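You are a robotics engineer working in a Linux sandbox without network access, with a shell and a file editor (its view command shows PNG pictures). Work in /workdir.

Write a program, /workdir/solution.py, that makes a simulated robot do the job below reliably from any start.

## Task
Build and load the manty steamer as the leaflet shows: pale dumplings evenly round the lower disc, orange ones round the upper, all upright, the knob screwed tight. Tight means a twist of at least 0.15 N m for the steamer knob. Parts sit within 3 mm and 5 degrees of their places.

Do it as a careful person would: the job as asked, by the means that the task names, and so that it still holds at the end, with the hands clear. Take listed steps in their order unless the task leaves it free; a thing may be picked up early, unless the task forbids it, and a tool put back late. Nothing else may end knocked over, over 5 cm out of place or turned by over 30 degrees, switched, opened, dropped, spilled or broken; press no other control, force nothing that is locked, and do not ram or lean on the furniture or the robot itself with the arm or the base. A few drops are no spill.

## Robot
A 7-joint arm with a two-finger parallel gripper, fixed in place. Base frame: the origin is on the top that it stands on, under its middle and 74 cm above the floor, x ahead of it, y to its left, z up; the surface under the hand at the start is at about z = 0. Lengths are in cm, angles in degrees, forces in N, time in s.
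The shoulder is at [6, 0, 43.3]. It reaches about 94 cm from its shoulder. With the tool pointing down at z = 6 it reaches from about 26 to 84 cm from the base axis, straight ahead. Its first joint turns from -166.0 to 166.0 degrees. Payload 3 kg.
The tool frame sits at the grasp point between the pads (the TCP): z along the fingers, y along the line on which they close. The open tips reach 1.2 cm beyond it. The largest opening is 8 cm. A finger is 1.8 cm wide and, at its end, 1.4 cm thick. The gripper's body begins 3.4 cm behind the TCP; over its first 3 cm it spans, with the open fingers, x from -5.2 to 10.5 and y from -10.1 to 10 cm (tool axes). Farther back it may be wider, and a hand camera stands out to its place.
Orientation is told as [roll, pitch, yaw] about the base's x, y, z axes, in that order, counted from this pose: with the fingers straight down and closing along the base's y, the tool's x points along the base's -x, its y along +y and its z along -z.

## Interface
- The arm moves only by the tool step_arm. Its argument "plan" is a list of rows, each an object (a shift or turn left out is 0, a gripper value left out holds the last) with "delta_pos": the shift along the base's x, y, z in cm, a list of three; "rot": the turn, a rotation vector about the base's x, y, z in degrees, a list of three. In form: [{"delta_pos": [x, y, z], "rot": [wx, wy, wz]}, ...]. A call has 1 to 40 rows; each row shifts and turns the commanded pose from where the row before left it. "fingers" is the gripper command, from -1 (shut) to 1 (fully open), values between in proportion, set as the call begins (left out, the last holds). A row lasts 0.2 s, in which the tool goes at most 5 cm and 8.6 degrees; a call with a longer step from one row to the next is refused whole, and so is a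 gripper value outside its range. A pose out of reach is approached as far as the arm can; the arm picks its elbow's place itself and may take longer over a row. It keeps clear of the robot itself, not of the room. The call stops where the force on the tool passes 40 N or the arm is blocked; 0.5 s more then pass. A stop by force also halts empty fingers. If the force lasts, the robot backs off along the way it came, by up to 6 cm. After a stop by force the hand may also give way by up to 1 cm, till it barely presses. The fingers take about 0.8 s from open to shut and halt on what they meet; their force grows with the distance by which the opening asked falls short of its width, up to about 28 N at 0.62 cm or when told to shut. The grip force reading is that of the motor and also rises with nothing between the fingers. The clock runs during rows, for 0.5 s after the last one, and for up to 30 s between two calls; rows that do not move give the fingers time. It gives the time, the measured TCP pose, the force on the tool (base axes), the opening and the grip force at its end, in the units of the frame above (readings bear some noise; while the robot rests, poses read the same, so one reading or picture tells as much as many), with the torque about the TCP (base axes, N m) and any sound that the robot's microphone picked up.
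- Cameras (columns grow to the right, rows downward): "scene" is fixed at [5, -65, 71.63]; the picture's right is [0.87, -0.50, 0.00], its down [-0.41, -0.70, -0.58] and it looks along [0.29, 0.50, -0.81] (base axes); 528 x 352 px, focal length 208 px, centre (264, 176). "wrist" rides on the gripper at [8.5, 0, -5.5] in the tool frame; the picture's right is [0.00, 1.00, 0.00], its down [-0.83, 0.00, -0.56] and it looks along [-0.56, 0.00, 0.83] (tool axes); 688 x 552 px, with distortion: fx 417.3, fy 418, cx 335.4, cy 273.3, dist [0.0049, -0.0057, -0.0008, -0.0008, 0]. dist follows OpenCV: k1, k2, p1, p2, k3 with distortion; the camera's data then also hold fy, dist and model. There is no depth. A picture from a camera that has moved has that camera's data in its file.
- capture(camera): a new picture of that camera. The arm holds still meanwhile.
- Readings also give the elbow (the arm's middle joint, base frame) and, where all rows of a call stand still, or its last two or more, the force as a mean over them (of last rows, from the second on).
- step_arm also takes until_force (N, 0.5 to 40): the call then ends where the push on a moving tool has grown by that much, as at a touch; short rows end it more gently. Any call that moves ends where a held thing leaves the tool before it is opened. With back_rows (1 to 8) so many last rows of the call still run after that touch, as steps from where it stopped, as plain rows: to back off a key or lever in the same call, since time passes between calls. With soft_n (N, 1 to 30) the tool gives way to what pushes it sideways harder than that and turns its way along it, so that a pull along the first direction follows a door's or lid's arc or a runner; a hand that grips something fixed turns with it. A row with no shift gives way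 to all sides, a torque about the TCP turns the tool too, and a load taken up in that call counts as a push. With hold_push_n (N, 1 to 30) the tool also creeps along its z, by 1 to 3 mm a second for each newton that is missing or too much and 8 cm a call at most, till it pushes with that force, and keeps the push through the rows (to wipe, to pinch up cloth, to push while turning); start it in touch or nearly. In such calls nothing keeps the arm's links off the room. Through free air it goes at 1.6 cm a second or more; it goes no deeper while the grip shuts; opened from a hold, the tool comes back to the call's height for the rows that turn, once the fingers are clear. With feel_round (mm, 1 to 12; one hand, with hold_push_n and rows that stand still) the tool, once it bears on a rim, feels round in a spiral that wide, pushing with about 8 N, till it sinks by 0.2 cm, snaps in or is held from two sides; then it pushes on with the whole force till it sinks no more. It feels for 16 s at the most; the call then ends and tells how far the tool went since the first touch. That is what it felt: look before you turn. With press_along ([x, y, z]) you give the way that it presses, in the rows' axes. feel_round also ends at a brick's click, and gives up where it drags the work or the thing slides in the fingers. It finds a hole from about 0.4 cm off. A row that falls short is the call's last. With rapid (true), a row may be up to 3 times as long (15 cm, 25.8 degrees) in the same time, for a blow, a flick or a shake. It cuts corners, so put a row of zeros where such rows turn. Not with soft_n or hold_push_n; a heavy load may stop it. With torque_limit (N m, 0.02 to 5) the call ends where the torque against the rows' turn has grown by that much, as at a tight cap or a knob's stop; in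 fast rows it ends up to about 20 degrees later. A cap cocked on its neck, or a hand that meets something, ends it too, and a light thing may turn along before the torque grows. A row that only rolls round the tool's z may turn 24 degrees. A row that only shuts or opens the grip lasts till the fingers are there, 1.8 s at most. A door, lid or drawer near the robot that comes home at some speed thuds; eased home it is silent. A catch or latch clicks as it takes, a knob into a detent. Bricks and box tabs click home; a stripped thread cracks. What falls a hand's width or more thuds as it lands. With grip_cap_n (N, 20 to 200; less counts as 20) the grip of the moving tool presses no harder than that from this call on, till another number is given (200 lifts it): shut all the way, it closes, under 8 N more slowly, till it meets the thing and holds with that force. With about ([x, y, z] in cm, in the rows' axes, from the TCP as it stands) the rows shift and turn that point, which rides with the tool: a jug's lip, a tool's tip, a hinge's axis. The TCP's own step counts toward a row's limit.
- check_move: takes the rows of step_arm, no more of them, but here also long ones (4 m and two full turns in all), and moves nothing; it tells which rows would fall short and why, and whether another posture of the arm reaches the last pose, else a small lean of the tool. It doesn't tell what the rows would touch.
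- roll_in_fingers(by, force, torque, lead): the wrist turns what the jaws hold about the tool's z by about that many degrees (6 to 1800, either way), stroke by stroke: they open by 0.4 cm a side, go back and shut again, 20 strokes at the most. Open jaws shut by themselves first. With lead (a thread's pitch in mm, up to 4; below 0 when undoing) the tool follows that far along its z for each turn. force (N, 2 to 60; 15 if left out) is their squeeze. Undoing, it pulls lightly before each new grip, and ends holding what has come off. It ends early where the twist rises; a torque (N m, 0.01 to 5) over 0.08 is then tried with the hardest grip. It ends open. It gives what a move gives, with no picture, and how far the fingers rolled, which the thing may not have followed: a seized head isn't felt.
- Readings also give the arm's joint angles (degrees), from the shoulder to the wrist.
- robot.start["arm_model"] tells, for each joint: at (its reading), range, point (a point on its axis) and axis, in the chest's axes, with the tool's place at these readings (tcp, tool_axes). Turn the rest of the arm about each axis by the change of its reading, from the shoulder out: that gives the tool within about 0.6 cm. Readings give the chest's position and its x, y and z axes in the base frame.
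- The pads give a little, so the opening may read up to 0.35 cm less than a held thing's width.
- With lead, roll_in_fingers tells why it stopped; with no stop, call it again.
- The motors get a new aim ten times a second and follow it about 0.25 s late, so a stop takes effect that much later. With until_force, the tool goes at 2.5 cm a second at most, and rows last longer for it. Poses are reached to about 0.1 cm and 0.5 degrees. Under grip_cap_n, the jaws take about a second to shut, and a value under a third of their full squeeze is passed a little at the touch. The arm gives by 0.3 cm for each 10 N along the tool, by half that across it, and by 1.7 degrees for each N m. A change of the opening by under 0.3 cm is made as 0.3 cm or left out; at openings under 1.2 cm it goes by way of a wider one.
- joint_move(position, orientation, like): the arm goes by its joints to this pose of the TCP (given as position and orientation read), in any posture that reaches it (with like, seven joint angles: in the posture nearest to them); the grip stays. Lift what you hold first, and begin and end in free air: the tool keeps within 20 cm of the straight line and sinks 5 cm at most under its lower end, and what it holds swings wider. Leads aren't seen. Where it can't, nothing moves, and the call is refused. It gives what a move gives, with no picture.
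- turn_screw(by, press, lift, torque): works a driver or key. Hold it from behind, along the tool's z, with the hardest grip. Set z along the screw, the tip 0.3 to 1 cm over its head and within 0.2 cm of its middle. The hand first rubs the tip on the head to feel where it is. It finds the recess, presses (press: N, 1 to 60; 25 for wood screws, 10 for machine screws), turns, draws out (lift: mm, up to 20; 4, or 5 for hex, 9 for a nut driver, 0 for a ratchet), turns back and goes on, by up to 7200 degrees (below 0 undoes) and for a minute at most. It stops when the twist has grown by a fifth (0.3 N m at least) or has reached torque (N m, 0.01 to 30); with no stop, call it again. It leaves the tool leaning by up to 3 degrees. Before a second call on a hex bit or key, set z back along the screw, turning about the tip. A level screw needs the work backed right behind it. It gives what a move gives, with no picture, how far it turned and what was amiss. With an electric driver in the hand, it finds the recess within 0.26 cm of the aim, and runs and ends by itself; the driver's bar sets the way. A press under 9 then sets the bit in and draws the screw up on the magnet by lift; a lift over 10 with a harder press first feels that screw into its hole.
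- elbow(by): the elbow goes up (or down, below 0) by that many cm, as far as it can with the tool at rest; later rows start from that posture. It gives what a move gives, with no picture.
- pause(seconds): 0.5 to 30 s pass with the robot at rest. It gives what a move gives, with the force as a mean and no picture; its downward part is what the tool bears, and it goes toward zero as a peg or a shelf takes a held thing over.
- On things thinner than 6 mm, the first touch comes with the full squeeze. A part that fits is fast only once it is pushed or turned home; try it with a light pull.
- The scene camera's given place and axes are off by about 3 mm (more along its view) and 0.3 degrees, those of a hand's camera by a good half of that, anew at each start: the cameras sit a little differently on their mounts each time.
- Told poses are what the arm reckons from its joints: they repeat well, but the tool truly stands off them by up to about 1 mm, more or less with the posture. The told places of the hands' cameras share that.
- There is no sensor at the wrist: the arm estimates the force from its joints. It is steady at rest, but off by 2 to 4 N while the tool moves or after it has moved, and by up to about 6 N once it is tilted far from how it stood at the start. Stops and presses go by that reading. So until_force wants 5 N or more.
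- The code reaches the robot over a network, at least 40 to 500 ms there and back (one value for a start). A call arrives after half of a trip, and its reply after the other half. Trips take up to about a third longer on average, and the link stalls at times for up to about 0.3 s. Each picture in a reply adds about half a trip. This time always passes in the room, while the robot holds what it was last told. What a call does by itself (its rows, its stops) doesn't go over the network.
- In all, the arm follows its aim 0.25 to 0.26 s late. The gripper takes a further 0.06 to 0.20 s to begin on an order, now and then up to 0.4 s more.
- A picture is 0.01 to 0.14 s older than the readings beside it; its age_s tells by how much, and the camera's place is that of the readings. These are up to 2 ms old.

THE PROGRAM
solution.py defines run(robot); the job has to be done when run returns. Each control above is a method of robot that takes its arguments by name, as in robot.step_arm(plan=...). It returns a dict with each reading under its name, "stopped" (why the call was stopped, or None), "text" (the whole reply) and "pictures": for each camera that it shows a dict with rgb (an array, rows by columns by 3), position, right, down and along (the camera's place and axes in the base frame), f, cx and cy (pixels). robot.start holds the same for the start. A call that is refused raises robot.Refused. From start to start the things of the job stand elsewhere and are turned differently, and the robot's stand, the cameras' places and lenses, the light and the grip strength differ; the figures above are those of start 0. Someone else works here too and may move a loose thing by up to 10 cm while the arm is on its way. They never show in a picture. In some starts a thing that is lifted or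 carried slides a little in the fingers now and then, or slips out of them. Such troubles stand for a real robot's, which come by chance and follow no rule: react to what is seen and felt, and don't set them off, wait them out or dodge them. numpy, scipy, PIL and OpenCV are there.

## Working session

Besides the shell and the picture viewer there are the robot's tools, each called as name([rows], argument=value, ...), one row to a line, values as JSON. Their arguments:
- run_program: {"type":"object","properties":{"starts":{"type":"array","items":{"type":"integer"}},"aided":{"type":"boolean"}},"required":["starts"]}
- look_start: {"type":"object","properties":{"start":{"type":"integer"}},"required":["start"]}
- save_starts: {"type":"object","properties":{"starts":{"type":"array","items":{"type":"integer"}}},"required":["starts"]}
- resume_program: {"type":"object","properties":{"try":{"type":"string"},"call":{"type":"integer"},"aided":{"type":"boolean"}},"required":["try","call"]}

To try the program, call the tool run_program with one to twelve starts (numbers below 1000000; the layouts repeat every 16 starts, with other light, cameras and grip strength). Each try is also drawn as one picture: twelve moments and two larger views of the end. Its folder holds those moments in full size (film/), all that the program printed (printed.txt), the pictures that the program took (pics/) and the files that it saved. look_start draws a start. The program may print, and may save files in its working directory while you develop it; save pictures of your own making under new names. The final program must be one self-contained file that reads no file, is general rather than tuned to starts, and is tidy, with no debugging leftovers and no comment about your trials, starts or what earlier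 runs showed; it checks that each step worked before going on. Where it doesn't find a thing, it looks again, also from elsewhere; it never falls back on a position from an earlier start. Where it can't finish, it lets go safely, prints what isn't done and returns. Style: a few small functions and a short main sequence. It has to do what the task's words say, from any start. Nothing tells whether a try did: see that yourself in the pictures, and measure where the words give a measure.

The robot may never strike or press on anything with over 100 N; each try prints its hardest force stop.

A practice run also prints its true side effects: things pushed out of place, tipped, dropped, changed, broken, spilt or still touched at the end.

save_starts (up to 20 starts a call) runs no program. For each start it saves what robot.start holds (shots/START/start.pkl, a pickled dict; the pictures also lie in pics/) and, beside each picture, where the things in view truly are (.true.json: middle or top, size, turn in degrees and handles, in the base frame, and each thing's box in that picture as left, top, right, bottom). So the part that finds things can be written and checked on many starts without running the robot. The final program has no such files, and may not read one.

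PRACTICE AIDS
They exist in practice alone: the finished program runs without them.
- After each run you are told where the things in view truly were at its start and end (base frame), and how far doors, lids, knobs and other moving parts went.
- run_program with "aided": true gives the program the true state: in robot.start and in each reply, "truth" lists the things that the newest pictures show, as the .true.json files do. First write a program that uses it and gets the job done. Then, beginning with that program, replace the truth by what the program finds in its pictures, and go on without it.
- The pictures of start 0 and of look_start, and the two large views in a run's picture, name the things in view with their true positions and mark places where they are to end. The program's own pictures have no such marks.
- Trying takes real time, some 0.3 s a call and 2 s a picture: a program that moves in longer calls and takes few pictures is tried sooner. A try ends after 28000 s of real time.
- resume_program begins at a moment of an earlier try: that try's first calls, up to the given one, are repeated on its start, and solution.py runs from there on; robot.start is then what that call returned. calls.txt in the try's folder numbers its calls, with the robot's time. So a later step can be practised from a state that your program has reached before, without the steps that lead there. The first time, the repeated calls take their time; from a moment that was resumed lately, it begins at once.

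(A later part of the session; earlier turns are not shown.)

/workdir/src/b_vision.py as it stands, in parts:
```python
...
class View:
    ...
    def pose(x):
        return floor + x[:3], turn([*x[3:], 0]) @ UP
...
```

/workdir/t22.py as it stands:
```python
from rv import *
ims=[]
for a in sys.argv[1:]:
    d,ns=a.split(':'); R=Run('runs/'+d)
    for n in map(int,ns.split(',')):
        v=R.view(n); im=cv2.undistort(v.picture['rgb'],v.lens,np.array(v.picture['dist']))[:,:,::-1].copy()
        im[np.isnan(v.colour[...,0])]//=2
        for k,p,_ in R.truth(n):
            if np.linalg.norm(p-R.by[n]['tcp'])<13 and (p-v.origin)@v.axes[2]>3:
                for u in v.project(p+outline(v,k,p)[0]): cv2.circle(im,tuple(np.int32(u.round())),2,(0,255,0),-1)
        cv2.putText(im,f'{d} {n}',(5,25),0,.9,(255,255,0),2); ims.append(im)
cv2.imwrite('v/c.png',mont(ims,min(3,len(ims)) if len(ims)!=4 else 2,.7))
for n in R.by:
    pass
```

run_program(starts=[2,7,10,13], aided=true)

```text
start 2: the program ran to its end; ended at 700 s after 419 calls; force stops 0; side effects: none; picture: runs/022_start2/film.png
truly, at the start (base frame, cm): steamer stand middle [52.9, 26.9, 7.4], turned 31.0 degrees; steamer disc middle [24.0, 28.4, 2.8], turned 19.0 degrees; meat dumpling middle [18.1, -0.1, 3.1], turned -2.0 degrees; meat dumpling middle [26.7, -0.6, 3.1], turned 48.0 degrees; meat dumpling middle [35.4, -0.7, 3.1], turned 98.0 degrees; meat dumpling middle [22.7, 6.8, 3.1], turned 148.0 degrees; meat dumpling middle [31.4, 6.4, 3.1], turned -162.0 degrees; steamer disc middle [77.0, 37.2, 2.8], turned 2.0 degrees; pumpkin dumpling middle [73.8, 3.0, 2.8], turned 21.0 degrees; pumpkin dumpling middle [81.9, 5.9, 2.8], turned 71.0 degrees; pumpkin dumpling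 middle [89.9, 9.2, 2.8], turned 121.0 degrees; pumpkin dumpling middle [75.3, 11.2, 2.8], turned 171.0 degrees; pumpkin dumpling middle [83.5, 14.2, 2.8], turned -139.0 degrees; steamer knob middle [48.5, 7.3, 1.9], turned -30.0 degrees; meat dumpling board middle [26.9, 3.0, 0.6], turned -2.0 degrees; pumpkin dumpling board middle [80.6, 9.2, 0.6], turned 21.0 degrees
truly, at the end (base frame, cm): steamer stand middle [52.8, 26.9, 7.4], turned 31.0 degrees; steamer disc middle [52.8, 26.9, 5.0], turned -21.0 degrees; meat dumpling middle [18.1, -0.1, 3.1], turned -2.0 degrees; meat dumpling middle [57.2, 22.6, 4.4], turned 24.0 degrees; meat dumpling middle [50.1, 21.3, 4.4], turned 6.0 degrees; meat dumpling middle [51.5, 32.8, 4.4], turned 171.0 degrees; meat dumpling middle [46.6, 27.6, 4.4], turned -51.0 degrees; steamer disc middle [77.0, 37.2, 2.8], turned 2.0 degrees; pumpkin dumpling middle [73.8, 3.0, 2.8], turned 21.0 degrees; pumpkin dumpling middle [81.9, 5.9, 2.8], turned 71.0 degrees; pumpkin dumpling middle [89.9, 9.2, 2.8], turned 121.0 degrees; pumpkin dumpling middle [75.3, 11.2, 2.8], turned 171.0 degrees; pumpkin dumpling middle [83.5, 14.2, 2.8], turned -139.0 degrees; steamer knob middle [48.5, 7.3, 1.9], turned -30.0 degrees; meat dumpling board middle [26.9, 3.0, 0.6], turned -2.0 degrees

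start 7: the program ran to its end; ended at 588 s after 350 calls; force stops 0; side effects: none; picture: runs/022_start7/film.png
truly, at the start (base frame, cm): steamer stand middle [41.2, -3.6, 7.4], turned -140.0 degrees; steamer disc middle [68.3, 2.5, 2.8], turned -134.0 degrees; meat dumpling middle [56.9, 27.6, 3.1], turned -148.0 degrees; meat dumpling middle [49.5, 23.2, 3.1], turned -98.0 degrees; meat dumpling middle [42.3, 18.4, 3.1], turned -48.0 degrees; meat dumpling middle [57.0, 19.3, 3.1], turned 2.0 degrees; meat dumpling middle [49.6, 14.8, 3.1], turned 52.0 degrees; steamer disc middle [34.2, -27.9, 2.8], turned -135.0 degrees; pumpkin dumpling middle [14.5, -14.8, 2.8], turned -133.0 degrees; pumpkin dumpling middle [8.6, -21.0, 2.8], turned -83.0 degrees; pumpkin dumpling middle [2.9, -27.6, 2.8], turned -33.0 degrees; pumpkin dumpling middle [16.9, -22.7, 2.8], turned 17.0 degrees; pumpkin dumpling middle [10.9, -29.1, 2.8], turned 67.0 degrees; steamer knob middle [27.5, 9.1, 1.9], turned -148.0 degrees; steamer leaflet middle [65.2, -32.2, 13.3], turned -134.0 degrees; meat dumpling board middle [51.4, 20.2, 0.6], turned -148.0 degrees
truly, at the end (base frame, cm): steamer stand middle [41.2, -3.6, 7.4], turned -140.0 degrees; steamer disc middle [41.2, -3.6, 5.0], turned -153.0 degrees; meat dumpling middle [36.0, -6.7, 4.4], turned 39.0 degrees; meat dumpling middle [36.7, 14.4, 1.9], turned 103.0 degrees; meat dumpling middle [43.7, 2.1, 4.4], turned -56.0 degrees; meat dumpling middle [36.6, 0.5, 4.4], turned -81.0 degrees; meat dumpling middle [42.5, -9.5, 4.4], turned 44.0 degrees; steamer disc middle [34.2, -27.9, 2.8], turned -135.0 degrees; pumpkin dumpling middle [14.5, -14.8, 2.8], turned -133.0 degrees; pumpkin dumpling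 middle [8.6, -21.0, 2.8], turned -83.0 degrees; pumpkin dumpling middle [2.9, -27.6, 2.8], turned -33.0 degrees; pumpkin dumpling middle [16.9, -22.7, 2.8], turned 17.0 degrees; pumpkin dumpling middle [10.9, -29.1, 2.8], turned 67.0 degrees; steamer knob middle [27.5, 9.1, 1.9], turned -148.0 degrees; meat dumpling board middle [51.4, 20.2, 0.6], turned -148.0 degrees

start 10: the program ran to its end; ended at 1275 s after 679 calls; force stops 0; side effects: none; picture: runs/022_start10/film.png
truly, at the start (base frame, cm): steamer stand middle [36.2, 11.6, 7.4], turned -117.0 degrees; steamer disc middle [41.5, 39.9, 2.8], turned -82.0 degrees; meat dumpling middle [14.2, 50.2, 3.1], turned -88.0 degrees; meat dumpling middle [14.3, 41.6, 3.1], turned -38.0 degrees; meat dumpling middle [15.0, 33.0, 3.1], turned 12.0 degrees; meat dumpling middle [21.4, 46.2, 3.1], turned 62.0 degrees; meat dumpling middle [21.7, 37.5, 3.1], turned 112.0 degrees; steamer disc middle [46.5, -13.7, 2.8], turned -86.0 degrees; pumpkin dumpling middle [21.0, -8.7, 2.8], turned -102.0 degrees; pumpkin dumpling middle [19.0, -17.1, 2.8], turned -52.0 degrees; pumpkin dumpling middle [17.5, -25.6, 2.8], turned -2.0 degrees; pumpkin dumpling middle [27.1, -14.4, 2.8], turned 48.0 degrees; pumpkin dumpling middle [25.2, -22.9, 2.8], turned 98.0 degrees; steamer knob middle [17.7, 9.5, 1.9], turned -119.0 degrees; steamer leaflet middle [69.2, 13.0, 13.3], turned -90.0 degrees
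truly, at the end (base frame, cm): steamer stand middle [36.1, 11.5, 7.4], turned -117.0 degrees; steamer disc middle [36.0, 11.5, 5.0], turned -120.0 degrees; steamer disc middle [36.1, 11.5, 10.6], turned -54.0 degrees; pumpkin dumpling middle [41.9, 13.7, 9.7], turned -140.0 degrees; pumpkin dumpling middle [35.8, 17.7, 9.7], turned 74.0 degrees; pumpkin dumpling middle [30.1, 13.2, 9.7], turned -170.0 degrees; pumpkin dumpling middle [39.9, 6.6, 9.7], turned 40.0 degrees; pumpkin dumpling middle [32.6, 6.3, 9.7], turned 12.0 degrees; steamer knob middle [17.7, 9.5, 1.9], turned -119.0 degrees; steamer leaflet middle [69.2, 13.0, 13.3], turned -90.0 degrees

start 13: the program ran to its end; ended at 1204 s after 661 calls; force stops 0; side effects: none; picture: runs/022_start13/film.png
truly, at the start (base frame, cm): steamer stand middle [56.5, -17.9, 7.4], turned -40.0 degrees; steamer disc middle [40.4, 2.0, 2.8], turned -67.0 degrees; meat dumpling middle [21.4, -15.1, 3.1], turned -75.0 degrees; meat dumpling middle [23.4, -23.4, 3.1], turned -25.0 degrees; meat dumpling middle [25.9, -31.8, 3.1], turned 25.0 degrees; meat dumpling middle [29.3, -17.4, 3.1], turned 75.0 degrees; meat dumpling middle [31.4, -25.8, 3.1], turned 125.0 degrees; steamer disc middle [82.7, -34.1, 2.8], turned -44.0 degrees; pumpkin dumpling middle [59.6, -44.2, 2.8], turned -66.0 degrees; pumpkin dumpling middle [62.9, -52.2, 2.8], turned -16.0 degrees; pumpkin dumpling middle [66.7, -60.0, 2.8], turned 34.0 degrees; pumpkin dumpling middle [67.8, -45.3, 2.8], turned 84.0 degrees; pumpkin dumpling middle [71.2, -53.3, 2.8], turned 134.0 degrees; steamer knob middle [53.2, -37.7, 1.9], turned -21.0 degrees; meat dumpling board middle [26.8, -22.5, 0.6], turned -75.0 degrees
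truly, at the end (base frame, cm): steamer stand middle [55.7, -17.4, 7.4], turned -41.0 degrees; steamer disc middle [55.7, -17.4, 5.0], turned -98.0 degrees; meat dumpling middle [55.4, -23.5, 4.4], turned -41.0 degrees; meat dumpling middle [50.0, -19.0, 4.4], turned -35.0 degrees; steamer disc middle [55.7, -17.4, 10.6], turned 9.0 degrees; pumpkin dumpling middle [61.7, -19.6, 9.7], turned -42.0 degrees; pumpkin dumpling middle [55.5, -23.7, 9.7], turned 67.0 degrees; pumpkin dumpling middle [49.8, -19.1, 9.7], turned 91.0 degrees; pumpkin dumpling middle [59.5, -12.2, 9.7], turned 84.0 degrees; pumpkin dumpling middle [52.2, -12.3, 9.7], turned 127.0 degrees; steamer knob middle [59.0, -16.4, 11.2], turned 21.0 degrees; steamer leaflet middle [86.0, -3.4, 13.3], turned -47.0 degrees; meat dumpling board middle [26.8, -22.5, 0.6], turned -75.0 degrees
```

```bash
cd /workdir && cat > lg.sh <<'EOF'
#!/bin/sh
# short log of a run
grep -v "^$" runs/$1/printed.txt | grep -v "seen disc 1.0\| jaw \|closed\|carried\|found\|Setback:" | grep -v "stopped in row 1: the held thing left" | awk '!/seen/ || ($0 ~ /seen/ && $0 !~ / 0\.[6-9][0-9]* \[/)' | sed 's/the commanded pose.*//' | cut -c1-${2:-190}
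EOF
chmod +x lg.sh; ./lg.sh 022_start2; echo; ./lg.sh 022_start7
```

```text
[39/16] calib [ 0.33  0.06 -0.32 -0.02 -0.15  0.05  0.08  0.2 ] 0.011
[39/16] route disc [23.99 28.47  0.  ] [52.8  26.85  2.2 ] t56 h-22 s-38 l16 0.0
[59/19] in hand [ 0.04 -0.04  0.56] [-0.  0.  1.] [ 52.8  26.9  15.9   0.  -19. ]
[61/19]    down 0.06 F [2.4, 0.2, 0.3] M [-0.29, -0.13, -0.05] w 2.57 g 20.7 [  9  50   6 107  59  60  26]
[71/21] RING pale dumpling [24.07 31.11 26.55 32.24 38.63] []
[71/21] route pale dumpling [35.33 -0.7   1.2 ] [50.23 21.27  2.55] t-20 h158 s-90 l6 0.0
[83/22]      JAW EVENT (4.21, 9.0)
[90/22]       > step_arm stopped in row 6: the held thing left the tool; 
[90/22] SETBACK stopped in row 6: the held thing left the tool; 
[91/23]      holding 0.0 [36.  -1.2  1.2  0.  98. ]
[128/37] RING pale dumpling [26.51 23.89 31.15 32.12 38.7 ] []
[128/37] route pale dumpling [35.93 -1.05  1.2 ] [50.22 21.28  2.55] t-20 h158 s-90 l6 0.0
[140/38]      JAW EVENT (4.21, 8.6)
[143/38]      JAW EVENT (4.21, 8.6)
[152/39]      held (array([0.08, 0.1 , 0.  ]), np.float64(0.22492752657643558)) 2.2 [ 0.02 -0.01  0.02  0.    8.  ]
[165/40] RING pale dumpling [ 0.04 23.9  31.16 32.13 38.71] [0.07]
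[165/40] route pale dumpling [31.3   6.69  1.2 ] [46.6  27.61  2.55] t37 h53 s113 l6 0.0
[183/42]      held (array([-0.05,  0.06,  0.  ]), np.float64(0.4856364066527937)) 1.3 [  0.04   0.02  -0.     0.   -49.  ]
[196/43] RING pale dumpling [ 0.04  0.02 31.17 32.15 38.73] [0.07, 0.07]
[196/43] route pale dumpling [26.56 -0.45  1.2 ] [57.38 22.78  2.55] t37 h-15 s-22 l6 0.0
[214/45]      held (array([ 0.01, -0.01,  0.  ]), np.float64(0.4192815303541743)) 1.4 [-0.03 -0.04  0.04  1.   25.  ]
[227/46] RING pale dumpling [ 0.04  0.03 31.16  0.04 38.71] [0.07, 0.07, 0.04]
[227/46] route pale dumpling [22.55  6.97  1.2 ] [51.49 33.02  2.55] t44 h8 s15 l16 0.0
[245/48]      held (array([0.07, 0.08, 0.  ]), np.float64(0.33196124396601545)) 1.3 [  0.06   0.07   0.02   0.   161.  ]
[258/49] RING pale dumpling [ 0.21  0.14  0.22  0.21 38.68] [0.17, 0.05, 0.17, 0.24]
[258/49] route pale dumpling [17.91 -0.03  1.2 ] [58.16 29.96  2.55] t37 h-15 s-8 l6 0.8
[266/50]       > step_arm None ["out of reach, approached as far as the arm can: row 2 (row 2: the arm would meet the robot's body; short by 0.4 cm and 0.0 degrees)"]
[266/50] SETBACK the arm fell short
[301/64] RING pale dumpling [ 0.22  0.14 38.68  0.21  0.2 ] [0.17, 0.05, 0.17, 0.24]
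[301/64] route pale dumpling [51.68 33.04  2.55] [51.48 32.94  2.55] t-10 h-83 s-0 l6 0.0
[313/65]      JAW EVENT (4.16, 7.6)
[322/66]      held (array([ 0.07, -0.55,  0.  ]), np.float64(0.27425027859776907)) 0.6 [  0.01  -0.51  -0.02   0.   171.  ]
[335/67] RING pale dumpling [ 0.5   0.14 38.66  0.21  0.21] [0.57, 0.05, 0.17, 0.24]
[335/67] route pale dumpling [51.55 32.45  2.55] [51.46 32.94  2.55] t-10 h-83 s0 l6 0.0
[353/69]      held (array([ 0.02, -0.05,  0.  ]), np.float64(0.2770178033398656)) 1.4 [  0.    -0.09  -0.09   0.   171.  ]
[366/70] RING pale dumpling [ 0.12  0.14 38.65  0.21  0.21] [0.17, 0.05, 0.17, 0.24]
[366/70] route pale dumpling [17.88 -0.03  1.2 ] [58.09 29.95  2.55] t37 h0 s-23 l6 0.8
[374/71]       > step_arm None ["out of reach, approached as far as the arm can: row 2 (row 2: the arm would meet the robot's body; short by 0.4 cm and 0.0 degrees)"]
[374/71] SETBACK the arm fell short
[409/85] RING pale dumpling [ 0.13  0.12 38.63  0.2   0.21] [0.05, 0.17, 0.24, 0.17]
[409/85] route pale dumpling [17.91 -0.05  1.2 ] [58.1  29.92  2.55] t37 h0 s-23 l6 0.8
[417/86]       > step_arm None ["out of reach, approached as far as the arm can: row 3 (row 3: the arm would meet the robot's body; short by 0.5 cm and 0.0 degrees)"]
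[417/86] SETBACK the arm fell short
Not done: pale dumplings, upper disc, orange dumplings, knob on the rod, knob tight

[40/16] calib [-0.14  0.08  0.03 -0.02 -0.09  0.02  0.24 -0.16] 0.01
[40/16] route disc [68.14  2.4   0.  ] [41.04 -3.66  2.2 ] t56 h90 s-22 l16 0.0
[60/19] in hand [0.06 0.06 0.65] [-0.   -0.01  1.  ] [  41.3   -3.6   15.9    0.  -153. ]
[64/20] in hand [0.04 0.02 0.04] [-0.  0.  1.] [  41.2   -3.6   15.3    0.  -153. ]
[66/20]    down 0.05 F [1.5, -2.6, -1.8] M [0.31, 0.24, -0.27] w 2.59 g 26.1 [ 27  40 -13 133 -42  54 -13]
[76/22] RING pale dumpling [13.75 21.54 21.7  16.16 28.58] []
[76/22] route pale dumpling [49.45 23.    1.2 ] [42.5  -9.67  2.55] t-10 h-172 s-90 l6 0.0
[94/24]      held (array([-0.22, -0.94,  0.  ]), np.float64(0.29704818610383804)) 0.0 [ -5.89  24.1   -7.8  126.   103.  ]
[107/25]   seen pale dumpling 0.239 [ 42.33 -10.78   2.55] err [  5.63 -25.18   4.35] [126. 103.]
[107/25] SETBACK the pale dumpling is not where it was
[140/39] RING pale dumpling [14.01 21.69 14.19 28.74 16.36] []
[140/39] route pale dumpling [49.65 14.8   1.2 ] [42.53 -9.64  2.55] t-20 h105 s-7 l6 0.0
[146/40]   seen pale dumpling 0.556 [49.69 14.77  1.2 ] err [ 0.09 -0.03  0.  ] [ 0. 52.]
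[158/41]      held (array([-0.05,  0.22,  0.  ]), np.float64(0.31659364042944904)) 1.4 [-0.06  0.14  0.02  1.   44.  ]
[171/42] RING pale dumpling [ 0.06 21.72 14.21 28.76 16.38] [0.16]
[171/42] route pale dumpling [57.07 19.22  1.2 ] [36.6   0.55  2.55] t-10 h30 s-83 l6 0.0
[187/44]      held (array([ 0.1 , -0.15,  0.  ]), np.float64(0.31810689413102866)) 1.0 [ -0.01  -0.06  -0.06   1.   -80.  ]
[200/45] RING pale dumpling [ 0.06  0.07 14.22 28.77 16.38] [0.16, 0.05]
[200/45] route pale dumpling [56.96 27.62  1.2 ] [35.85 -6.7   2.55] t-10 h135 s-105 l11 0.0
[206/46]   seen pale dumpling 0.272 [58.6  27.41  1.2 ] err [3.9  7.91 0.  ] [   0. -156.]
[206/46] SETBACK the pale dumpling is not where it was
[241/60] RING pale dumpling [20.53 14.15  0.06  0.07 16.32] [0.16, 0.05]
[241/60] route pale dumpling [54.67 19.48  1.2 ] [35.85 -6.67  2.55] t-10 h-165 s-165 l11 0.0
[251/61]      JAW EVENT (4.77, 5.4) (4.18, 0.1)
[261/62]      held (array([ 0.08, -0.02,  0.  ]), np.float64(0.34029649356030534)) 0.9 [ 0.05  0.05 -0.03  0.   39.  ]
[274/63] RING pale dumpling [ 0.12 14.18  0.06  0.07 16.36] [0.17, 0.16, 0.05]
[274/63] route pale dumpling [42.25 18.36  1.2 ] [43.75  2.07  2.55] t37 h68 s-8 l6 0.0
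[289/65]      held (array([0.01, 0.  , 0.  ]), np.float64(0.3989048234221619)) 1.3 [ -0.01   0.01  -0.03   0.   -56.  ]
[301/66] RING pale dumpling [ 0.12 14.18  0.06  0.06  0.05] [0.17, 0.16, 0.05, 0.04]
[301/66] route pale dumpling [36.54 14.73  0.  ] [47.38 -4.25  2.55] t-10 h-142 s-45 l6 0.0
[307/67]   seen pale dumpling 0.376 [35.3  13.43  0.  ] err [-1.4  -0.97  1.8 ] [126. 103.]
[307/67] SETBACK the pale dumpling is not where it was
[342/81] RING pale dumpling [14.19  0.06  0.07  0.05  0.12] [0.16, 0.05, 0.04, 0.17]
[342/81] route pale dumpling [36.51 14.76  0.  ] [47.38 -4.22  2.55] t-10 h-142 s-45 l6 0.0
[348/82]   seen pale dumpling 0.386 [35.69 14.38  0.  ] err [-1.01 -0.02  1.8 ] [126. 103.]
[348/82] SETBACK the pale dumpling is not where it was
Not done: pale dumplings, upper disc, orange dumplings, knob on the rod, knob tight
```

```bash
cd /workdir && ./lg.sh 022_start10 | tail -42; echo; ./lg.sh 022_start13 | tail -50
```

```text
[320/50]      held (array([-0.06, -0.09,  0.  ]), np.float64(0.48352895823903214)) 0.8 [-0.04 -0.1  -0.07  0.    8.  ]
[333/51] RING orange dumpling [35.1  27.04 21.32  0.1  18.8 ] [0.11]
[333/51] route orange dumpling [ 17.41 -25.4    1.2 ] [30.03 13.05  8.15] t37 h-105 s255 l10 0.0
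[351/52]       > step_arm None ["out of reach, approached as far as the arm can: row 15 (row 15: the arm would meet the robot's body; short by 1.2 cm and 6.0 degrees)"]
[351/52] SETBACK the arm fell short
[352/53]      holding 0.511 [  24.7    3.7   10.2    0.  -171. ]
[391/67] RING orange dumpling [35.17  0.1  26.97 21.31 19.22] [0.11]
[391/67] route orange dumpling [ 17.63 -25.58   1.2 ] [30.01 13.05  8.15] t37 h-142 s292 l10 0.0
[397/68]   seen orange dumpling 0.0 [ 16.36 -26.45   1.2 ] err [-6.14 -1.95  0.  ] [ 0. -2.]
[397/68] SETBACK the orange dumpling is not where it was
[432/82] RING orange dumpling [32.49  0.09 27.09 21.31 18.97] [0.11]
[432/82] route orange dumpling [ 22.4 -24.6   1.2] [30.03 13.05  8.15] t30 h-75 s172 l10 0.0
[451/84]      held (array([-0.01,  0.05,  0.  ]), np.float64(0.437898080790671)) 1.1 [ -0.03   0.09  -0.     0.   171.  ]
[464/85] RING orange dumpling [ 0.28  0.33 27.17 21.39 19.04] [0.22, 0.36]
[464/85] route orange dumpling [32.86  6.06  8.15] [32.64  6.31  8.15] t44 h-112 s0 l10 0.0
[482/87]      held (array([ 0.07, -0.05,  0.  ]), np.float64(0.4074225987365959)) 0.7 [-0.01 -0.05  0.02  0.   12.  ]
[495/88] RING orange dumpling [ 0.28  0.05 27.17 21.39 19.05] [0.22, 0.01]
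[495/88] route orange dumpling [29.92 12.89  8.15] [30.06 13.13  8.15] t44 h150 s8 l10 0.0
[513/90]      held (array([-0.19,  0.1 ,  0.  ]), 0.0) 0.9 [  -0.28    0.07   -0.13    0.   -178.  ]
[526/91] RING orange dumpling [ 0.22  0.05 27.18 21.39 19.06] [0.23, 0.11]
[526/91] route orange dumpling [29.86 13.11  8.15] [30.08 13.12  8.15] t44 h150 s8 l10 0.0
[544/93]      held (array([-0.12,  0.11,  0.  ]), 0.0) 2.0 [  -0.13    0.04   -0.11    0.   -170.  ]
[557/94] RING orange dumpling [ 0.04  0.05 27.18 21.38 19.07] [0.14, 0.11]
[557/94] route orange dumpling [ 27.03 -14.33   1.2 ] [39.98  6.65  8.15] t30 h-38 s-8 l10 0.0
[573/96]      held (array([ 0.08, -0.02,  0.  ]), np.float64(0.48222848656847567)) 2.1 [ 0.06 -0.1  -0.03  0.   41.  ]
[586/97] RING orange dumpling [ 0.07  0.03 27.16  0.09 19.04] [0.08, 0.11, 0.11]
[586/97] route orange dumpling [ 18.78 -17.05   1.2 ] [35.77 17.65  8.15] t30 h-45 s127 l10 0.0
[604/99]      held (array([-0.09,  0.01,  0.  ]), np.float64(0.5400052381375273)) 1.1 [ 0.01  0.01 -0.16  0.   75.  ]
[617/100] RING orange dumpling [ 0.08  0.04  0.03  0.07 19.04] [0.08, 0.11, 0.01, 0.11]
[617/100] route orange dumpling [20.89 -8.67  1.2 ] [41.87 13.67  8.15] t37 h-30 s-38 l20 0.8
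[633/102]      held (array([ 0.06, -0.01,  0.  ]), np.float64(0.5709840251588005)) 1.2 [  -0.02   -0.11   -0.04    1.   -140.  ]
[646/103] RING orange dumpling [0.03 0.03 0.07 0.07 0.22] [0.08, 0.11, 0.01, 0.11, 0.01]
[646/103] no route knob [17.59  9.42  0.  ] [36.29 11.61 14.8 ]
[646/103] no route knob [17.59  9.42  0.  ] [41.58 39.84  0.  ]
[646/103] no route knob [17.59  9.42  0.  ] [ 46.45 -13.67   0.  ]
[646/103] SETBACK there is no way to bring the knob
[678/117] RING orange dumpling [0.06 0.04 0.05 0.04 0.13] [0.11, 0.01, 0.08, 0.11, 0.01]
[678/117] no route knob [17.72  9.44  0.  ] [36.29 11.61 14.8 ]
[678/117] no route knob [17.72  9.44  0.  ] [41.58 39.84  0.  ]
[678/117] no route knob [17.72  9.44  0.  ] [ 46.45 -13.67   0.  ]
[678/117] SETBACK there is no way to bring the knob
Not done: knob on the rod, knob tight

[472/72] route orange dumpling [ 66.55 -59.84   1.2 ] [ 49.82 -19.13   8.15] t37 h135 s-300 l10 0.0
[485/73]       > step_arm stopped in row 4: the held thing left the tool; 
[485/73] SETBACK stopped in row 4: the held thing left the tool; 
[486/74]      holding 0.507 [ 66.2 -59.5   2.7   0.   33. ]
[524/88] RING orange dumpling [ 0.11  0.07  0.17  0.02 37.88] [0.1, 0.14, 0.06, 0.02]
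[524/88] route orange dumpling [ 66.65 -59.8    1.2 ] [ 49.82 -19.12   8.15] t37 h135 s-300 l10 0.0
[543/90]      held (array([-0.01, -0.03,  0.  ]), np.float64(0.4470763560423057)) 1.0 [ 0.09 -0.07 -0.08  0.   92.  ]
[555/91] RING orange dumpling [0.15 0.06 0.14 0.03 0.06] [0.1, 0.14, 0.06, 0.02, 0.07]
[555/91] route knob [ 53.11 -37.72   0.  ] [ 56.52 -17.89  14.8 ] t0 h-60 s15 l16 0.0
[578/94]      held (array([-0.01, -0.05,  0.  ]), np.float64(0.7131700035117129)) [ 56.5 -17.8  15.4   1.   -7. ] [ 56.54 -17.92   0.  ] [ 55.8 -17.4   0.    0.  -41. ]
[579/94]       > step_arm stopped in row 8: the force on the tool changed by as much as was asked; 
[579/94]    down 0.65 F [0.7, -1.4, 4.2] M [0.23, -0.04, -0.21] w 3.67 g 37.7 [-25  23   5 129  -4  27  28]
[580/94]       > step_arm None ['the tool went since the first touch: [0.1, 0.3, -0.03]']
[580/94]    felt 0.61 F [-1.1, -1.8, 8.7] M [0.22, 0.2, -0.25] w 3.67 g 38.1 [-24  23   4 129  -4  27  28]
[581/94]       > step_arm stopped in row 5: the force on the tool changed by as much as was asked; 
[581/94]    down 0.61 F [-0.5, -0.2, 2.7] M [-0.03, 0.08, -0.25] w 3.67 g 37.8 [-23  23   4 129  -4  27  28]
[582/94]       > step_arm None ['the tool went since the first touch: [-0.02, 0.45, 0.01]']
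[582/94]    felt 0.62 F [-1.5, -1.8, 10.3] M [-0.13, 0.21, -0.19] w 3.67 g 37.8 [-22  23   3 129  -3  27  29]
[583/94]       > step_arm stopped in row 4: the force on the tool changed by as much as was asked; 
[583/94]    down 0.63 F [0.4, -0.2, 2.7] M [-0.01, 0.06, -0.17] w 3.67 g 37.8 [-22  23   3 129  -3  27  28]
[584/94]       > step_arm None ['the tool went since the first touch: [0.16, 0.27, 0.0]']
[584/94]    felt 0.63 F [-2.0, 2.6, 9.9] M [-0.07, -0.11, -0.1] w 3.67 g 37.5 [-21  23   2 129  -2  27  28]
[585/94]       > step_arm stopped in row 5: the force on the tool changed by as much as was asked; 
[585/94]    down 0.63 F [0.3, 0.4, 3.0] M [-0.05, 0.03, -0.13] w 3.67 g 37.8 [-21  23   2 129  -2  27  28]
[586/94]       > step_arm None ['the tool went since the first touch: [0.2, 0.19, -0.01]']
[586/94]    felt 0.61 F [-2.3, 0.9, 9.1] M [0.08, 0.0, -0.27] w 3.67 g 37.8 [-19  23   1 129  -1  27  29]
[586/94] SETBACK the knob won't go down the rod
[588/94]       > step_arm stopped in row 30: the force on the tool changed by as much as was asked; 
[625/108] RING orange dumpling [0.07 0.13 0.08 0.05 0.06] [0.08, 0.24, 0.01, 0.1, 0.12]
[625/108] route knob [ 53.07 -37.82   0.  ] [ 56.52 -17.88  14.8 ] t0 h-60 s15 l16 0.0
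[648/111]      held (array([ 0.02, -0.09,  0.  ]), np.float64(0.7047342470663731)) [ 56.6 -18.   15.3   1.  -11. ] [ 56.56 -17.94   0.  ] [ 55.8 -17.4   0.    0.  -41. ]
[649/111]       > step_arm stopped in row 8: the force on the tool changed by as much as was asked; 
[649/111]    down 0.68 F [0.3, -0.1, 4.2] M [-0.03, 0.01, -0.23] w 3.64 g 37.9 [-25  23   5 129  -5  27  29]
[650/111]       > step_arm None ['the tool went since the first touch: [0.12, 0.31, 0.0]']
[650/111]    felt 0.67 F [-3.7, -2.1, 11.5] M [0.23, 0.0, -0.19] w 3.64 g 38.1 [-23  23   4 129  -4  27  28]
[651/111]       > step_arm stopped in row 5: the force on the tool changed by as much as was asked; 
[651/111]    down 0.65 F [0.7, -1.4, 4.0] M [0.1, 0.04, -0.21] w 3.64 g 37.9 [-23  23   4 129  -3  27  28]
[652/111]       > step_arm None ['the tool went since the first touch: [0.17, 0.28, -0.01]']
[652/111]    felt 0.62 F [-0.8, -0.6, 11.6] M [0.18, 0.19, -0.14] w 3.64 g 37.6 [-22  23   3 129  -3  27  28]
[653/111]       > step_arm stopped in row 5: the force on the tool changed by as much as was asked; 
[653/111]    down 0.63 F [-0.1, 0.3, 3.8] M [0.09, 0.04, -0.08] w 3.64 g 38.2 [-22  23   3 129  -3  27  28]
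[654/111]       > step_arm None ['the tool went since the first touch: [0.18, 0.19, 0.01]']
[654/111]    felt 0.61 F [-2.5, 2.4, 10.5] M [-0.08, 0.28, -0.24] w 3.64 g 37.9 [-21  23   2 129  -2  26  29]
[655/111]       > step_arm stopped in row 4: the force on the tool changed by as much as was asked; 
[655/111]    down 0.61 F [0.8, -0.9, 3.3] M [0.07, 0.2, -0.27] w 3.64 g 38.4 [-21  23   2 129  -2  27  28]
[656/111]       > step_arm stopped in row 3: it sank and bears again, or is held from two sides; 
[656/111]    felt -0.73 F [0.0, -0.4, 2.1] M [0.12, -0.07, -0.19] w 3.64 g 37.7 [-20  26   1 128  -2  25  29]
[656/111] SETBACK the knob won't go down the rod
[657/111]       > step_arm stopped in row 6: the force on the tool changed by as much as was asked; 
Not done: knob on the rod, knob tight
```

```bash
cd /workdir && sed -n '/^\[76\/22\] route/,/SETBACK/p' runs/022_start7/printed.txt | cut -c1-170; echo; ./lg.sh 022_start13 | head -60 | cut -c1-170; sed -n '80,96p' runs/022_start7/calls.txt; python3 t22.py 022_start7:23,24,67
```

```text
[76/22] route pale dumpling [49.45 23.    1.2 ] [42.5  -9.67  2.55] t-10 h-172 s-90 l6 0.0
[82/23]   seen pale dumpling 0.768 [49.52 23.24  1.2 ] err [0.02 0.04 0.  ] [  0. -98.]
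[89/23]       > step_arm stopped in row 1: the held thing left the tool; the commanded pose is now the measured one []
[91/23]      jaw (4.74, 5.0) (4.51, 2.5) (4.77, 0.5)
[91/23]    closed F [0.8, 0.4, -0.5] M [0.09, -0.02, 0.04] w 4.81 g 1.0 [  21   44    5  123   -2   22 -159]
[93/23]    carried F [0.1, -0.9, 0.3] M [0.08, -0.21, 0.01] w 4.77 g 0.0 [ -21   28    9  149   39    7 -149]
[94/24]      held (array([-0.22, -0.94,  0.  ]), np.float64(0.29704818610383804)) 0.0 [ -5.89  24.1   -7.8  126.   103.  ]
[107/25]   seen disc 1.0 [41.21 -3.57  2.21] err [0.01 0.03 0.01] [   0. -153.]
[107/25]   seen pale dumpling 0.239 [ 42.33 -10.78   2.55] err [  5.63 -25.18   4.35] [126. 103.]
Setback: the pale dumpling is not where it was
[107/25] SETBACK the pale dumpling is not where it was

[40/16] calib [-0.09  0.09  0.03  0.02  0.12 -0.13  0.11  0.1 ] 0.016
[40/16] route disc [40.35  1.95  0.  ] [ 56.28 -17.98   2.2 ] t56 h-75 s-30 l16 0.0
[60/19] in hand [-0.03  0.06  0.55] [-0.01 -0.    1.  ] [ 56.5 -17.8  15.9   0.  -98. ]
[61/19]       > step_arm stopped in row 12: the force on the tool changed by as much as was asked; 
[61/19]    down 11.13 F [-1.6, -2.1, 0.3] M [-0.11, 0.2, -0.07] w 2.56 g 38.0 [-39  35   6 114  53  67  32]
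[62/19]    felt 3.14 F [-1.0, -0.6, 0.1] M [-0.25, 0.13, -0.09] w 2.56 g 38.0 [-39  46   6 109  54  63  27]
[63/19]    down 0.06 F [-1.7, -1.2, 3.8] M [-0.19, 0.13, -0.2] w 2.56 g 38.6 [-39  50   6 106  55  62  26]
[73/21] RING pale dumpling [21.42 27.64 27.66 29.78 20.08] []
[73/21] route pale dumpling [ 25.68 -31.77   1.2 ] [ 50.5  -19.6    2.55] t-10 h75 s-60 l6 0.0
[91/23]      held (array([0.08, 0.02, 0.  ]), np.float64(0.28021300932794546)) 1.0 [  0.13   0.05  -0.02   0.   -35.  ]
[104/24] RING pale dumpling [21.4   0.16 27.64 29.76 20.06] [0.16]
[104/24] route pale dumpling [ 31.4  -25.81   1.2 ] [ 52.94 -12.75   2.55] t-10 h-120 s60 l6 0.0
[110/25]   seen pale dumpling 0.476 [ 31.39 -25.87   1.2 ] err [-0.01 -0.07  0.  ] [  0. 125.]
[117/25]      JAW EVENT (4.5, 2.9) (4.0, 8.1)
[126/26]      held (array([ 0.29, -0.57,  0.  ]), np.float64(0.2894983075170955)) 0.6 [   0.25   -0.45   -0.      0.   -165.  ]
[137/27] RING pale dumpling [21.46  0.14 27.68 29.82  0.58] [0.16, 0.6]
[137/27] route pale dumpling [ 53.25 -13.29   2.55] [ 52.99 -12.78   2.55] t-20 h-68 s8 l6 0.0
[149/28]      JAW EVENT (4.46, 3.2) (4.43, 23.0)
[158/29]      held (array([-0.01, -0.1 ,  0.  ]), np.float64(0.32173031353119735)) 0.3 [   0.01    0.01   -0.05    0.   -157.  ]
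[171/30] RING pale dumpling [21.42  0.14 27.66 29.79  0.08] [0.16, 0.02]
[171/30] route pale dumpling [ 23.13 -23.56   1.2 ] [ 56.28 -24.07   2.55] t-10 h105 s-15 l6 0.0
[186/32]      held (array([-0.01,  0.02,  0.  ]), np.float64(0.2925649717942048)) 0.2 [ -0.02  -0.04   0.05   0.   -40.  ]
[199/33] RING pale dumpling [21.42  0.14  0.06 29.78  0.08] [0.16, 0.1, 0.02]
[199/33] route pale dumpling [ 29.19 -17.5    1.2 ] [ 60.24 -12.97   2.55] t-10 h150 s-278 l11 0.0
[218/35]      held (array([ 0.02, -0.03,  0.  ]), np.float64(0.2571054601976589)) 1.4 [  0.04  -0.02  -0.     1.   158.  ]
[231/36] RING pale dumpling [ 0.12  0.13  0.06 29.82  0.08] [0.11, 0.16, 0.1, 0.02]
[231/36] route pale dumpling [ 21.09 -14.93   1.2 ] [ 62.32 -19.98   2.55] t-20 h142 s15 l6 0.0
[249/38]      held (array([-0.2 ,  0.02,  0.  ]), np.float64(0.29389188926093707)) 1.4 [ -0.06   0.07   0.02   0.   -60.  ]
[262/39] RING pale dumpling [0.12 0.16 0.06 0.11 0.08] [0.11, 0.16, 0.1, 0.04, 0.02]
[262/39] route disc [ 82.68 -34.19   0.  ] [ 56.49 -17.89   7.8 ] t50 h-165 s60 l16 0.0
[280/42] in hand [ 0.03 -0.05  0.59] [-0. -0.  1.] [ 56.5 -17.9   2.2   0.  -98. ]
[281/42]       > step_arm stopped in row 25: the force on the tool changed by as much as was asked; 
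[281/42]    down 0.63 F [-3.7, -1.5, -0.8] M [-0.09, -0.08, -0.17] w 2.48 g 37.8 [-52  41  21 114  42  53  36]
[282/42]       > step_arm None ['the tool went since the first touch: [-0.74, 0.47, -0.01]']
[282/42]    felt 0.00 F [-6.1, -6.9, 8.5] M [0.0, 0.16, -0.01] w 2.38 g 38.1 [-51  41  20 115  42  53  35]
[283/42]    down 0.00 F [-3.0, -5.4, 7.3] M [-0.05, 0.1, 0.0] w 2.38 g 37.9 [-51  41  20 115  42  53  35]
[293/44] RING orange dumpling [29.51 24.93 33.44 21.08 38.18] []
[293/44] route orange dumpling [ 59.47 -44.29   1.2 ] [ 61.61 -19.46   8.15] t10 h-45 s22 l10 0.0
[310/45]       > step_arm stopped in row 9: the held thing left the tool; 
[310/45] SETBACK stopped in row 9: the held thing left the tool; 
[311/46]      holding 0.466 [ 58.8 -35.6  10.3   0.  -60. ]
[349/60] RING orange dumpling [29.24 24.76 37.89 20.85 33.32] []
[349/60] route orange dumpling [ 59.45 -44.06   1.2 ] [ 61.59 -19.47   8.15] t10 h-45 s22 l10 0.0
[367/62]      held (array([-0.08, -0.08,  0.  ]), np.float64(0.49248937578933816)) 1.6 [ -0.03   0.01  -0.05   1.   -42.  ]
[380/63] RING orange dumpling [29.25 24.77 37.9   0.17 33.33] [0.06]
[380/63] route orange dumpling [ 67.7  -45.17   1.2 ] [ 59.55 -12.46   8.15] t10 h60 s-0 l15 0.0
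[398/65]      held (array([-0.05,  0.04,  0.  ]), np.float64(0.41672529798674585)) 1.0 [ 0.04  0.06 -0.08  1.   84.  ]
[411/66] RING orange dumpling [29.22  0.04 37.87  0.17 33.31] [0.14, 0.06]
[411/66] route orange dumpling [ 62.78 -51.92   1.2 ] [ 55.57 -23.6    8.15] t30 h-180 s82 l10 0.0
[429/68]      held (array([ 0.01, -0.2 ,  0.  ]), np.float64(0.46622386414798056)) 1.7 [-0.01 -0.15  0.07  0.   67.  ]
[442/69] RING orange dumpling [ 0.14  0.07 37.89  0.06 33.32] [0.1, 0.14, 0.06]
[442/69] route orange dumpling [ 71.22 -53.     1.2 ] [ 52.27 -12.26   8.15] t30 h128 s-8 l10 0.0
[459/71]      held (array([-0.07, -0.01,  0.  ]), np.float64(0.47929223001809484)) 1.1 [  0.01   0.1   -0.09   0.   126.  ]
[472/72] RING orange dumpling [ 0.14  0.07 37.88  0.13  0.06] [0.1, 0.14, 0.06, 0.02]
[472/72] route orange dumpling [ 66.55 -59.84   1.2 ] [ 49.82 -19.13   8.15] t37 h135 s-300 l10 0.0
[485/73]       > step_arm stopped in row 4: the held thing left the tool; 
[485/73] SETBACK stopped in row 4: the held thing left the tool; 
[486/74]      holding 0.507 [ 66.2 -59.5   2.7   0.   33. ]
[524/88] RING orange dumpling [ 0.11  0.07  0.17  0.02 37.88] [0.1, 0.14, 0.06, 0.02]
[524/88] route orange dumpling [ 66.65 -59.8    1.2 ] [ 49.82 -19.12   8.15] t37 h135 s-300 l10 0.0
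80 135.6 s joint_move
81 138.6 s step_arm
82 138.6 s capture
83 140.1 s step_arm
84 142.6 s step_arm
85 143.8 s step_arm
86 145.0 s step_arm
87 146.1 s step_arm
88 147.3 s step_arm
89 147.7 s step_arm
90 149.1 s step_arm
91 150.4 s step_arm
92 152.2 s step_arm
93 158.3 s step_arm
94 158.4 s capture
95 160.5 s step_arm
96 161.6 s step_arm
```

View /workdir/v/c.png

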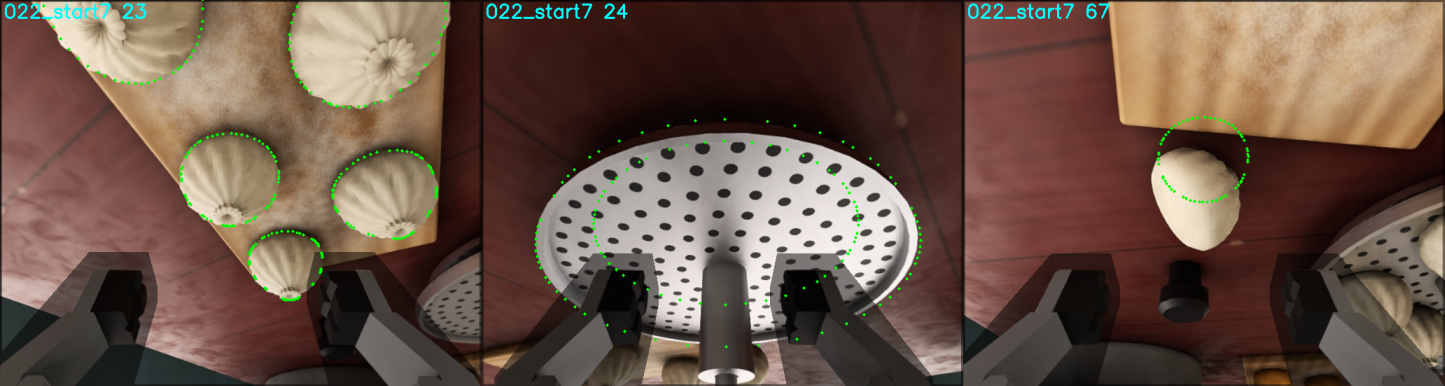

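```bash
cd /workdir && cat exp0.py; for r in 013_start6 015_start6 016_start6; do echo "=== $r"; sed -n '/^def _run/,$p' runs/$r/solution.py | tail -32; grep -v "^$" runs/$r/printed.txt | tail -n +14 | head -34 | cut -c1-220; done
```

```text
def setup(robot):
    arm, table = Arm(robot), Table()
    survey(arm, table); table.stack = table.all(STAND); calibrate(arm, table)
    return arm, table
def straddle(arm, table, thing):
    kind = thing.kind
    route = plan_route(arm.model, table, thing, thing.at + [.1, 0, 0], (-20, -10, 0, 10, 20, 30, 40), 5)
    if route is None: return None
    tool = route.take
    arm.fingers(6.2)
    travel(arm, grip_point(kind, thing.at, tool) - HOVER * tool[:, 2], tool, route.posture)
    locate(arm.look(), thing); grip = grip_point(kind, thing.at, tool)
    arm.go(grip, tool, speed=1); arm.settle(grip, tool)
    return route
=== 013_start6
def _run(robot):
    arm, table = setup(robot); r = robot.r; out = []
    P = ((4.7, 20), (4.8, 20), (4.7, 200), (4.8, 200), (4.55, 20), (4.7, 20), (4.8, 200))
    for th, (w1, cap) in zip(table.all(PALE) + table.all(ORANGE), P):
        if not straddle(arm, table, th): continue
        for rep in range(3):
            d = r.step_arm(plan=[{}] * 3, fingers=1); d = r.step_arm(plan=[{'delta_pos': [0, 0, .5]}]); t = d['clock']
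            d = r.step_arm(plan=[{'delta_pos': [0, 0, -.5]}], fingers=w1/4-1, grip_cap_n=cap)
            S = [r.capture(camera='wrist')['pictures']['wrist'] for _ in range(14)]
            e = r.step_arm(plan=[{}])
            print('X', th.kind.name, w1, cap, round(d['clock'] - t, 2), d['gripper_width'], d['grasp_force'], bool(d['stopped']), round(e['clock'] - t, 2), e['gripper_width'], e['grasp_force'], bool(e['stopped']))
            out.append((w1, cap, d, e, [(p['rgb'][380:480].copy(), p['age_s']) for p in S]))
        arm.note(e); arm.fingers(6.2); arm.go(arm.tcp - HOVER * arm.tool[:, 2], arm.tool)
    pickle.dump(out, open('series.pkl', 'wb'))
X pale dumpling 4.8 20 1.3 5.99 0.0 False 5.5 4.62 0.8 False
X pale dumpling 4.8 20 1.4 6.03 0.1 False 5.5 4.62 0.8 False
[85/22]       > step_arm None ['mean force: [-2.64, 0.97, -1.22]']
[86/22]       > step_arm None ['mean force: [-2.64, 0.96, -1.2]']
[88/22]       > step_arm None ['mean force: [-0.52, 1.18, 0.43]']
[89/22]       > step_arm None ['mean force: [-0.52, 1.2, 0.42]']
[93/23]   seen pale dumpling 0.938 [ 25.61 -24.8    1.2 ] err [ 0.01  0.   -0.  ] [0. 1.]
X pale dumpling 4.7 200 0.9 4.7 6.9 False 4.7 4.55 2.1 True
X pale dumpling 4.7 200 1.5 4.7 1.1 True 5.8 4.7 0.9 False
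X pale dumpling 4.7 200 1.3 3.92 9.5 True 5.5 4.74 0.0 False
[98/23]       > step_arm None ['mean force: [-0.49, 0.26, -0.82]']
[99/23]       > step_arm None ['mean force: [-0.48, 0.24, -0.82]']
[101/23]       > step_arm None ['mean force: [-1.76, 0.72, -1.27]']
[102/23]       > step_arm None ['mean force: [-1.77, 0.72, -1.28]']
[106/24]   seen pale dumpling 0.959 [ 31.51 -31.28   1.2 ] err [ 0.01 -0.08 -0.  ] [ 0. 51.]
X pale dumpling 4.8 200 1.4 4.74 1.4 True 5.4 4.74 1.5 False
X pale dumpling 4.8 200 1.3 4.66 1.7 True 5.7 4.66 1.2 False
X pale dumpling 4.8 200 1.4 4.77 0.6 True 5.7 4.77 0.6 False
[108/24]       > step_arm None ['mean force: [2.06, 0.96, 1.65]']
[109/24]       > step_arm None ['mean force: [2.03, 0.96, 1.63]']
[111/24]       > step_arm None ['mean force: [0.16, 0.22, -0.52]']
[112/24]       > step_arm None ['mean force: [0.14, 0.19, -0.54]']
[116/25]   seen pale dumpling 0.827 [ 20.08 -18.13   1.2 ] err [-0.12 -0.03 -0.  ] [  0. -49.]
X pale dumpling 4.55 20 1.3 5.99 0.0 False 5.6 4.51 2.1 False
X pale dumpling 4.55 20 1.3 6.07 0.0 False 5.5 4.55 1.1 False
X pale dumpling 4.55 20 1.4 5.99 0.0 False 5.8 4.44 1.9 False
[119/25]       > step_arm None ['mean force: [2.36, -0.49, -1.67]']
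[120/25]       > step_arm None ['mean force: [2.35, -0.49, -1.66]']
[122/25]       > step_arm None ['mean force: [-0.24, 0.5, -3.41]']
[123/25]       > step_arm None ['mean force: [-0.25, 0.49, -3.39]']
[127/26]   seen orange dumpling 0.943 [ 61.42 -50.2    1.2 ] err [-0.08  0.    0.  ] [ 0. -9.]
X orange dumpling 4.7 20 1.3 5.99 0.0 False 5.6 4.55 1.7 False
X orange dumpling 4.7 20 1.5 5.37 0.0 False 5.6 4.62 1.7 False
X orange dumpling 4.7 20 1.4 5.74 0.0 False 5.6 4.66 1.7 False
=== 015_start6
def _run(robot):
    arm = Arm(robot); show(arm, str(arm.tcp))
    arm.note(robot.step_arm(plan=[{}] * 3, hold_push_n=8, feel_round=2, press_along=[0, 0, -1])); show(arm, str(arm.tcp)); log(arm.reply['clock'])
    arm.look(); log(truth(DISC, arm.tcp), truth(STAND, arm.tcp))
=== 016_start6
def _run(robot):
    arm = Arm(robot); show(arm, str(arm.tcp))
    arm.note(robot.step_arm(plan=[{}] * 3, hold_push_n=8, feel_round=2, press_along=[0, 0, -1])); show(arm, str(arm.tcp)); log(arm.reply['clock'])
    arm.look(); log(truth(DISC, arm.tcp), truth(STAND, arm.tcp))
```

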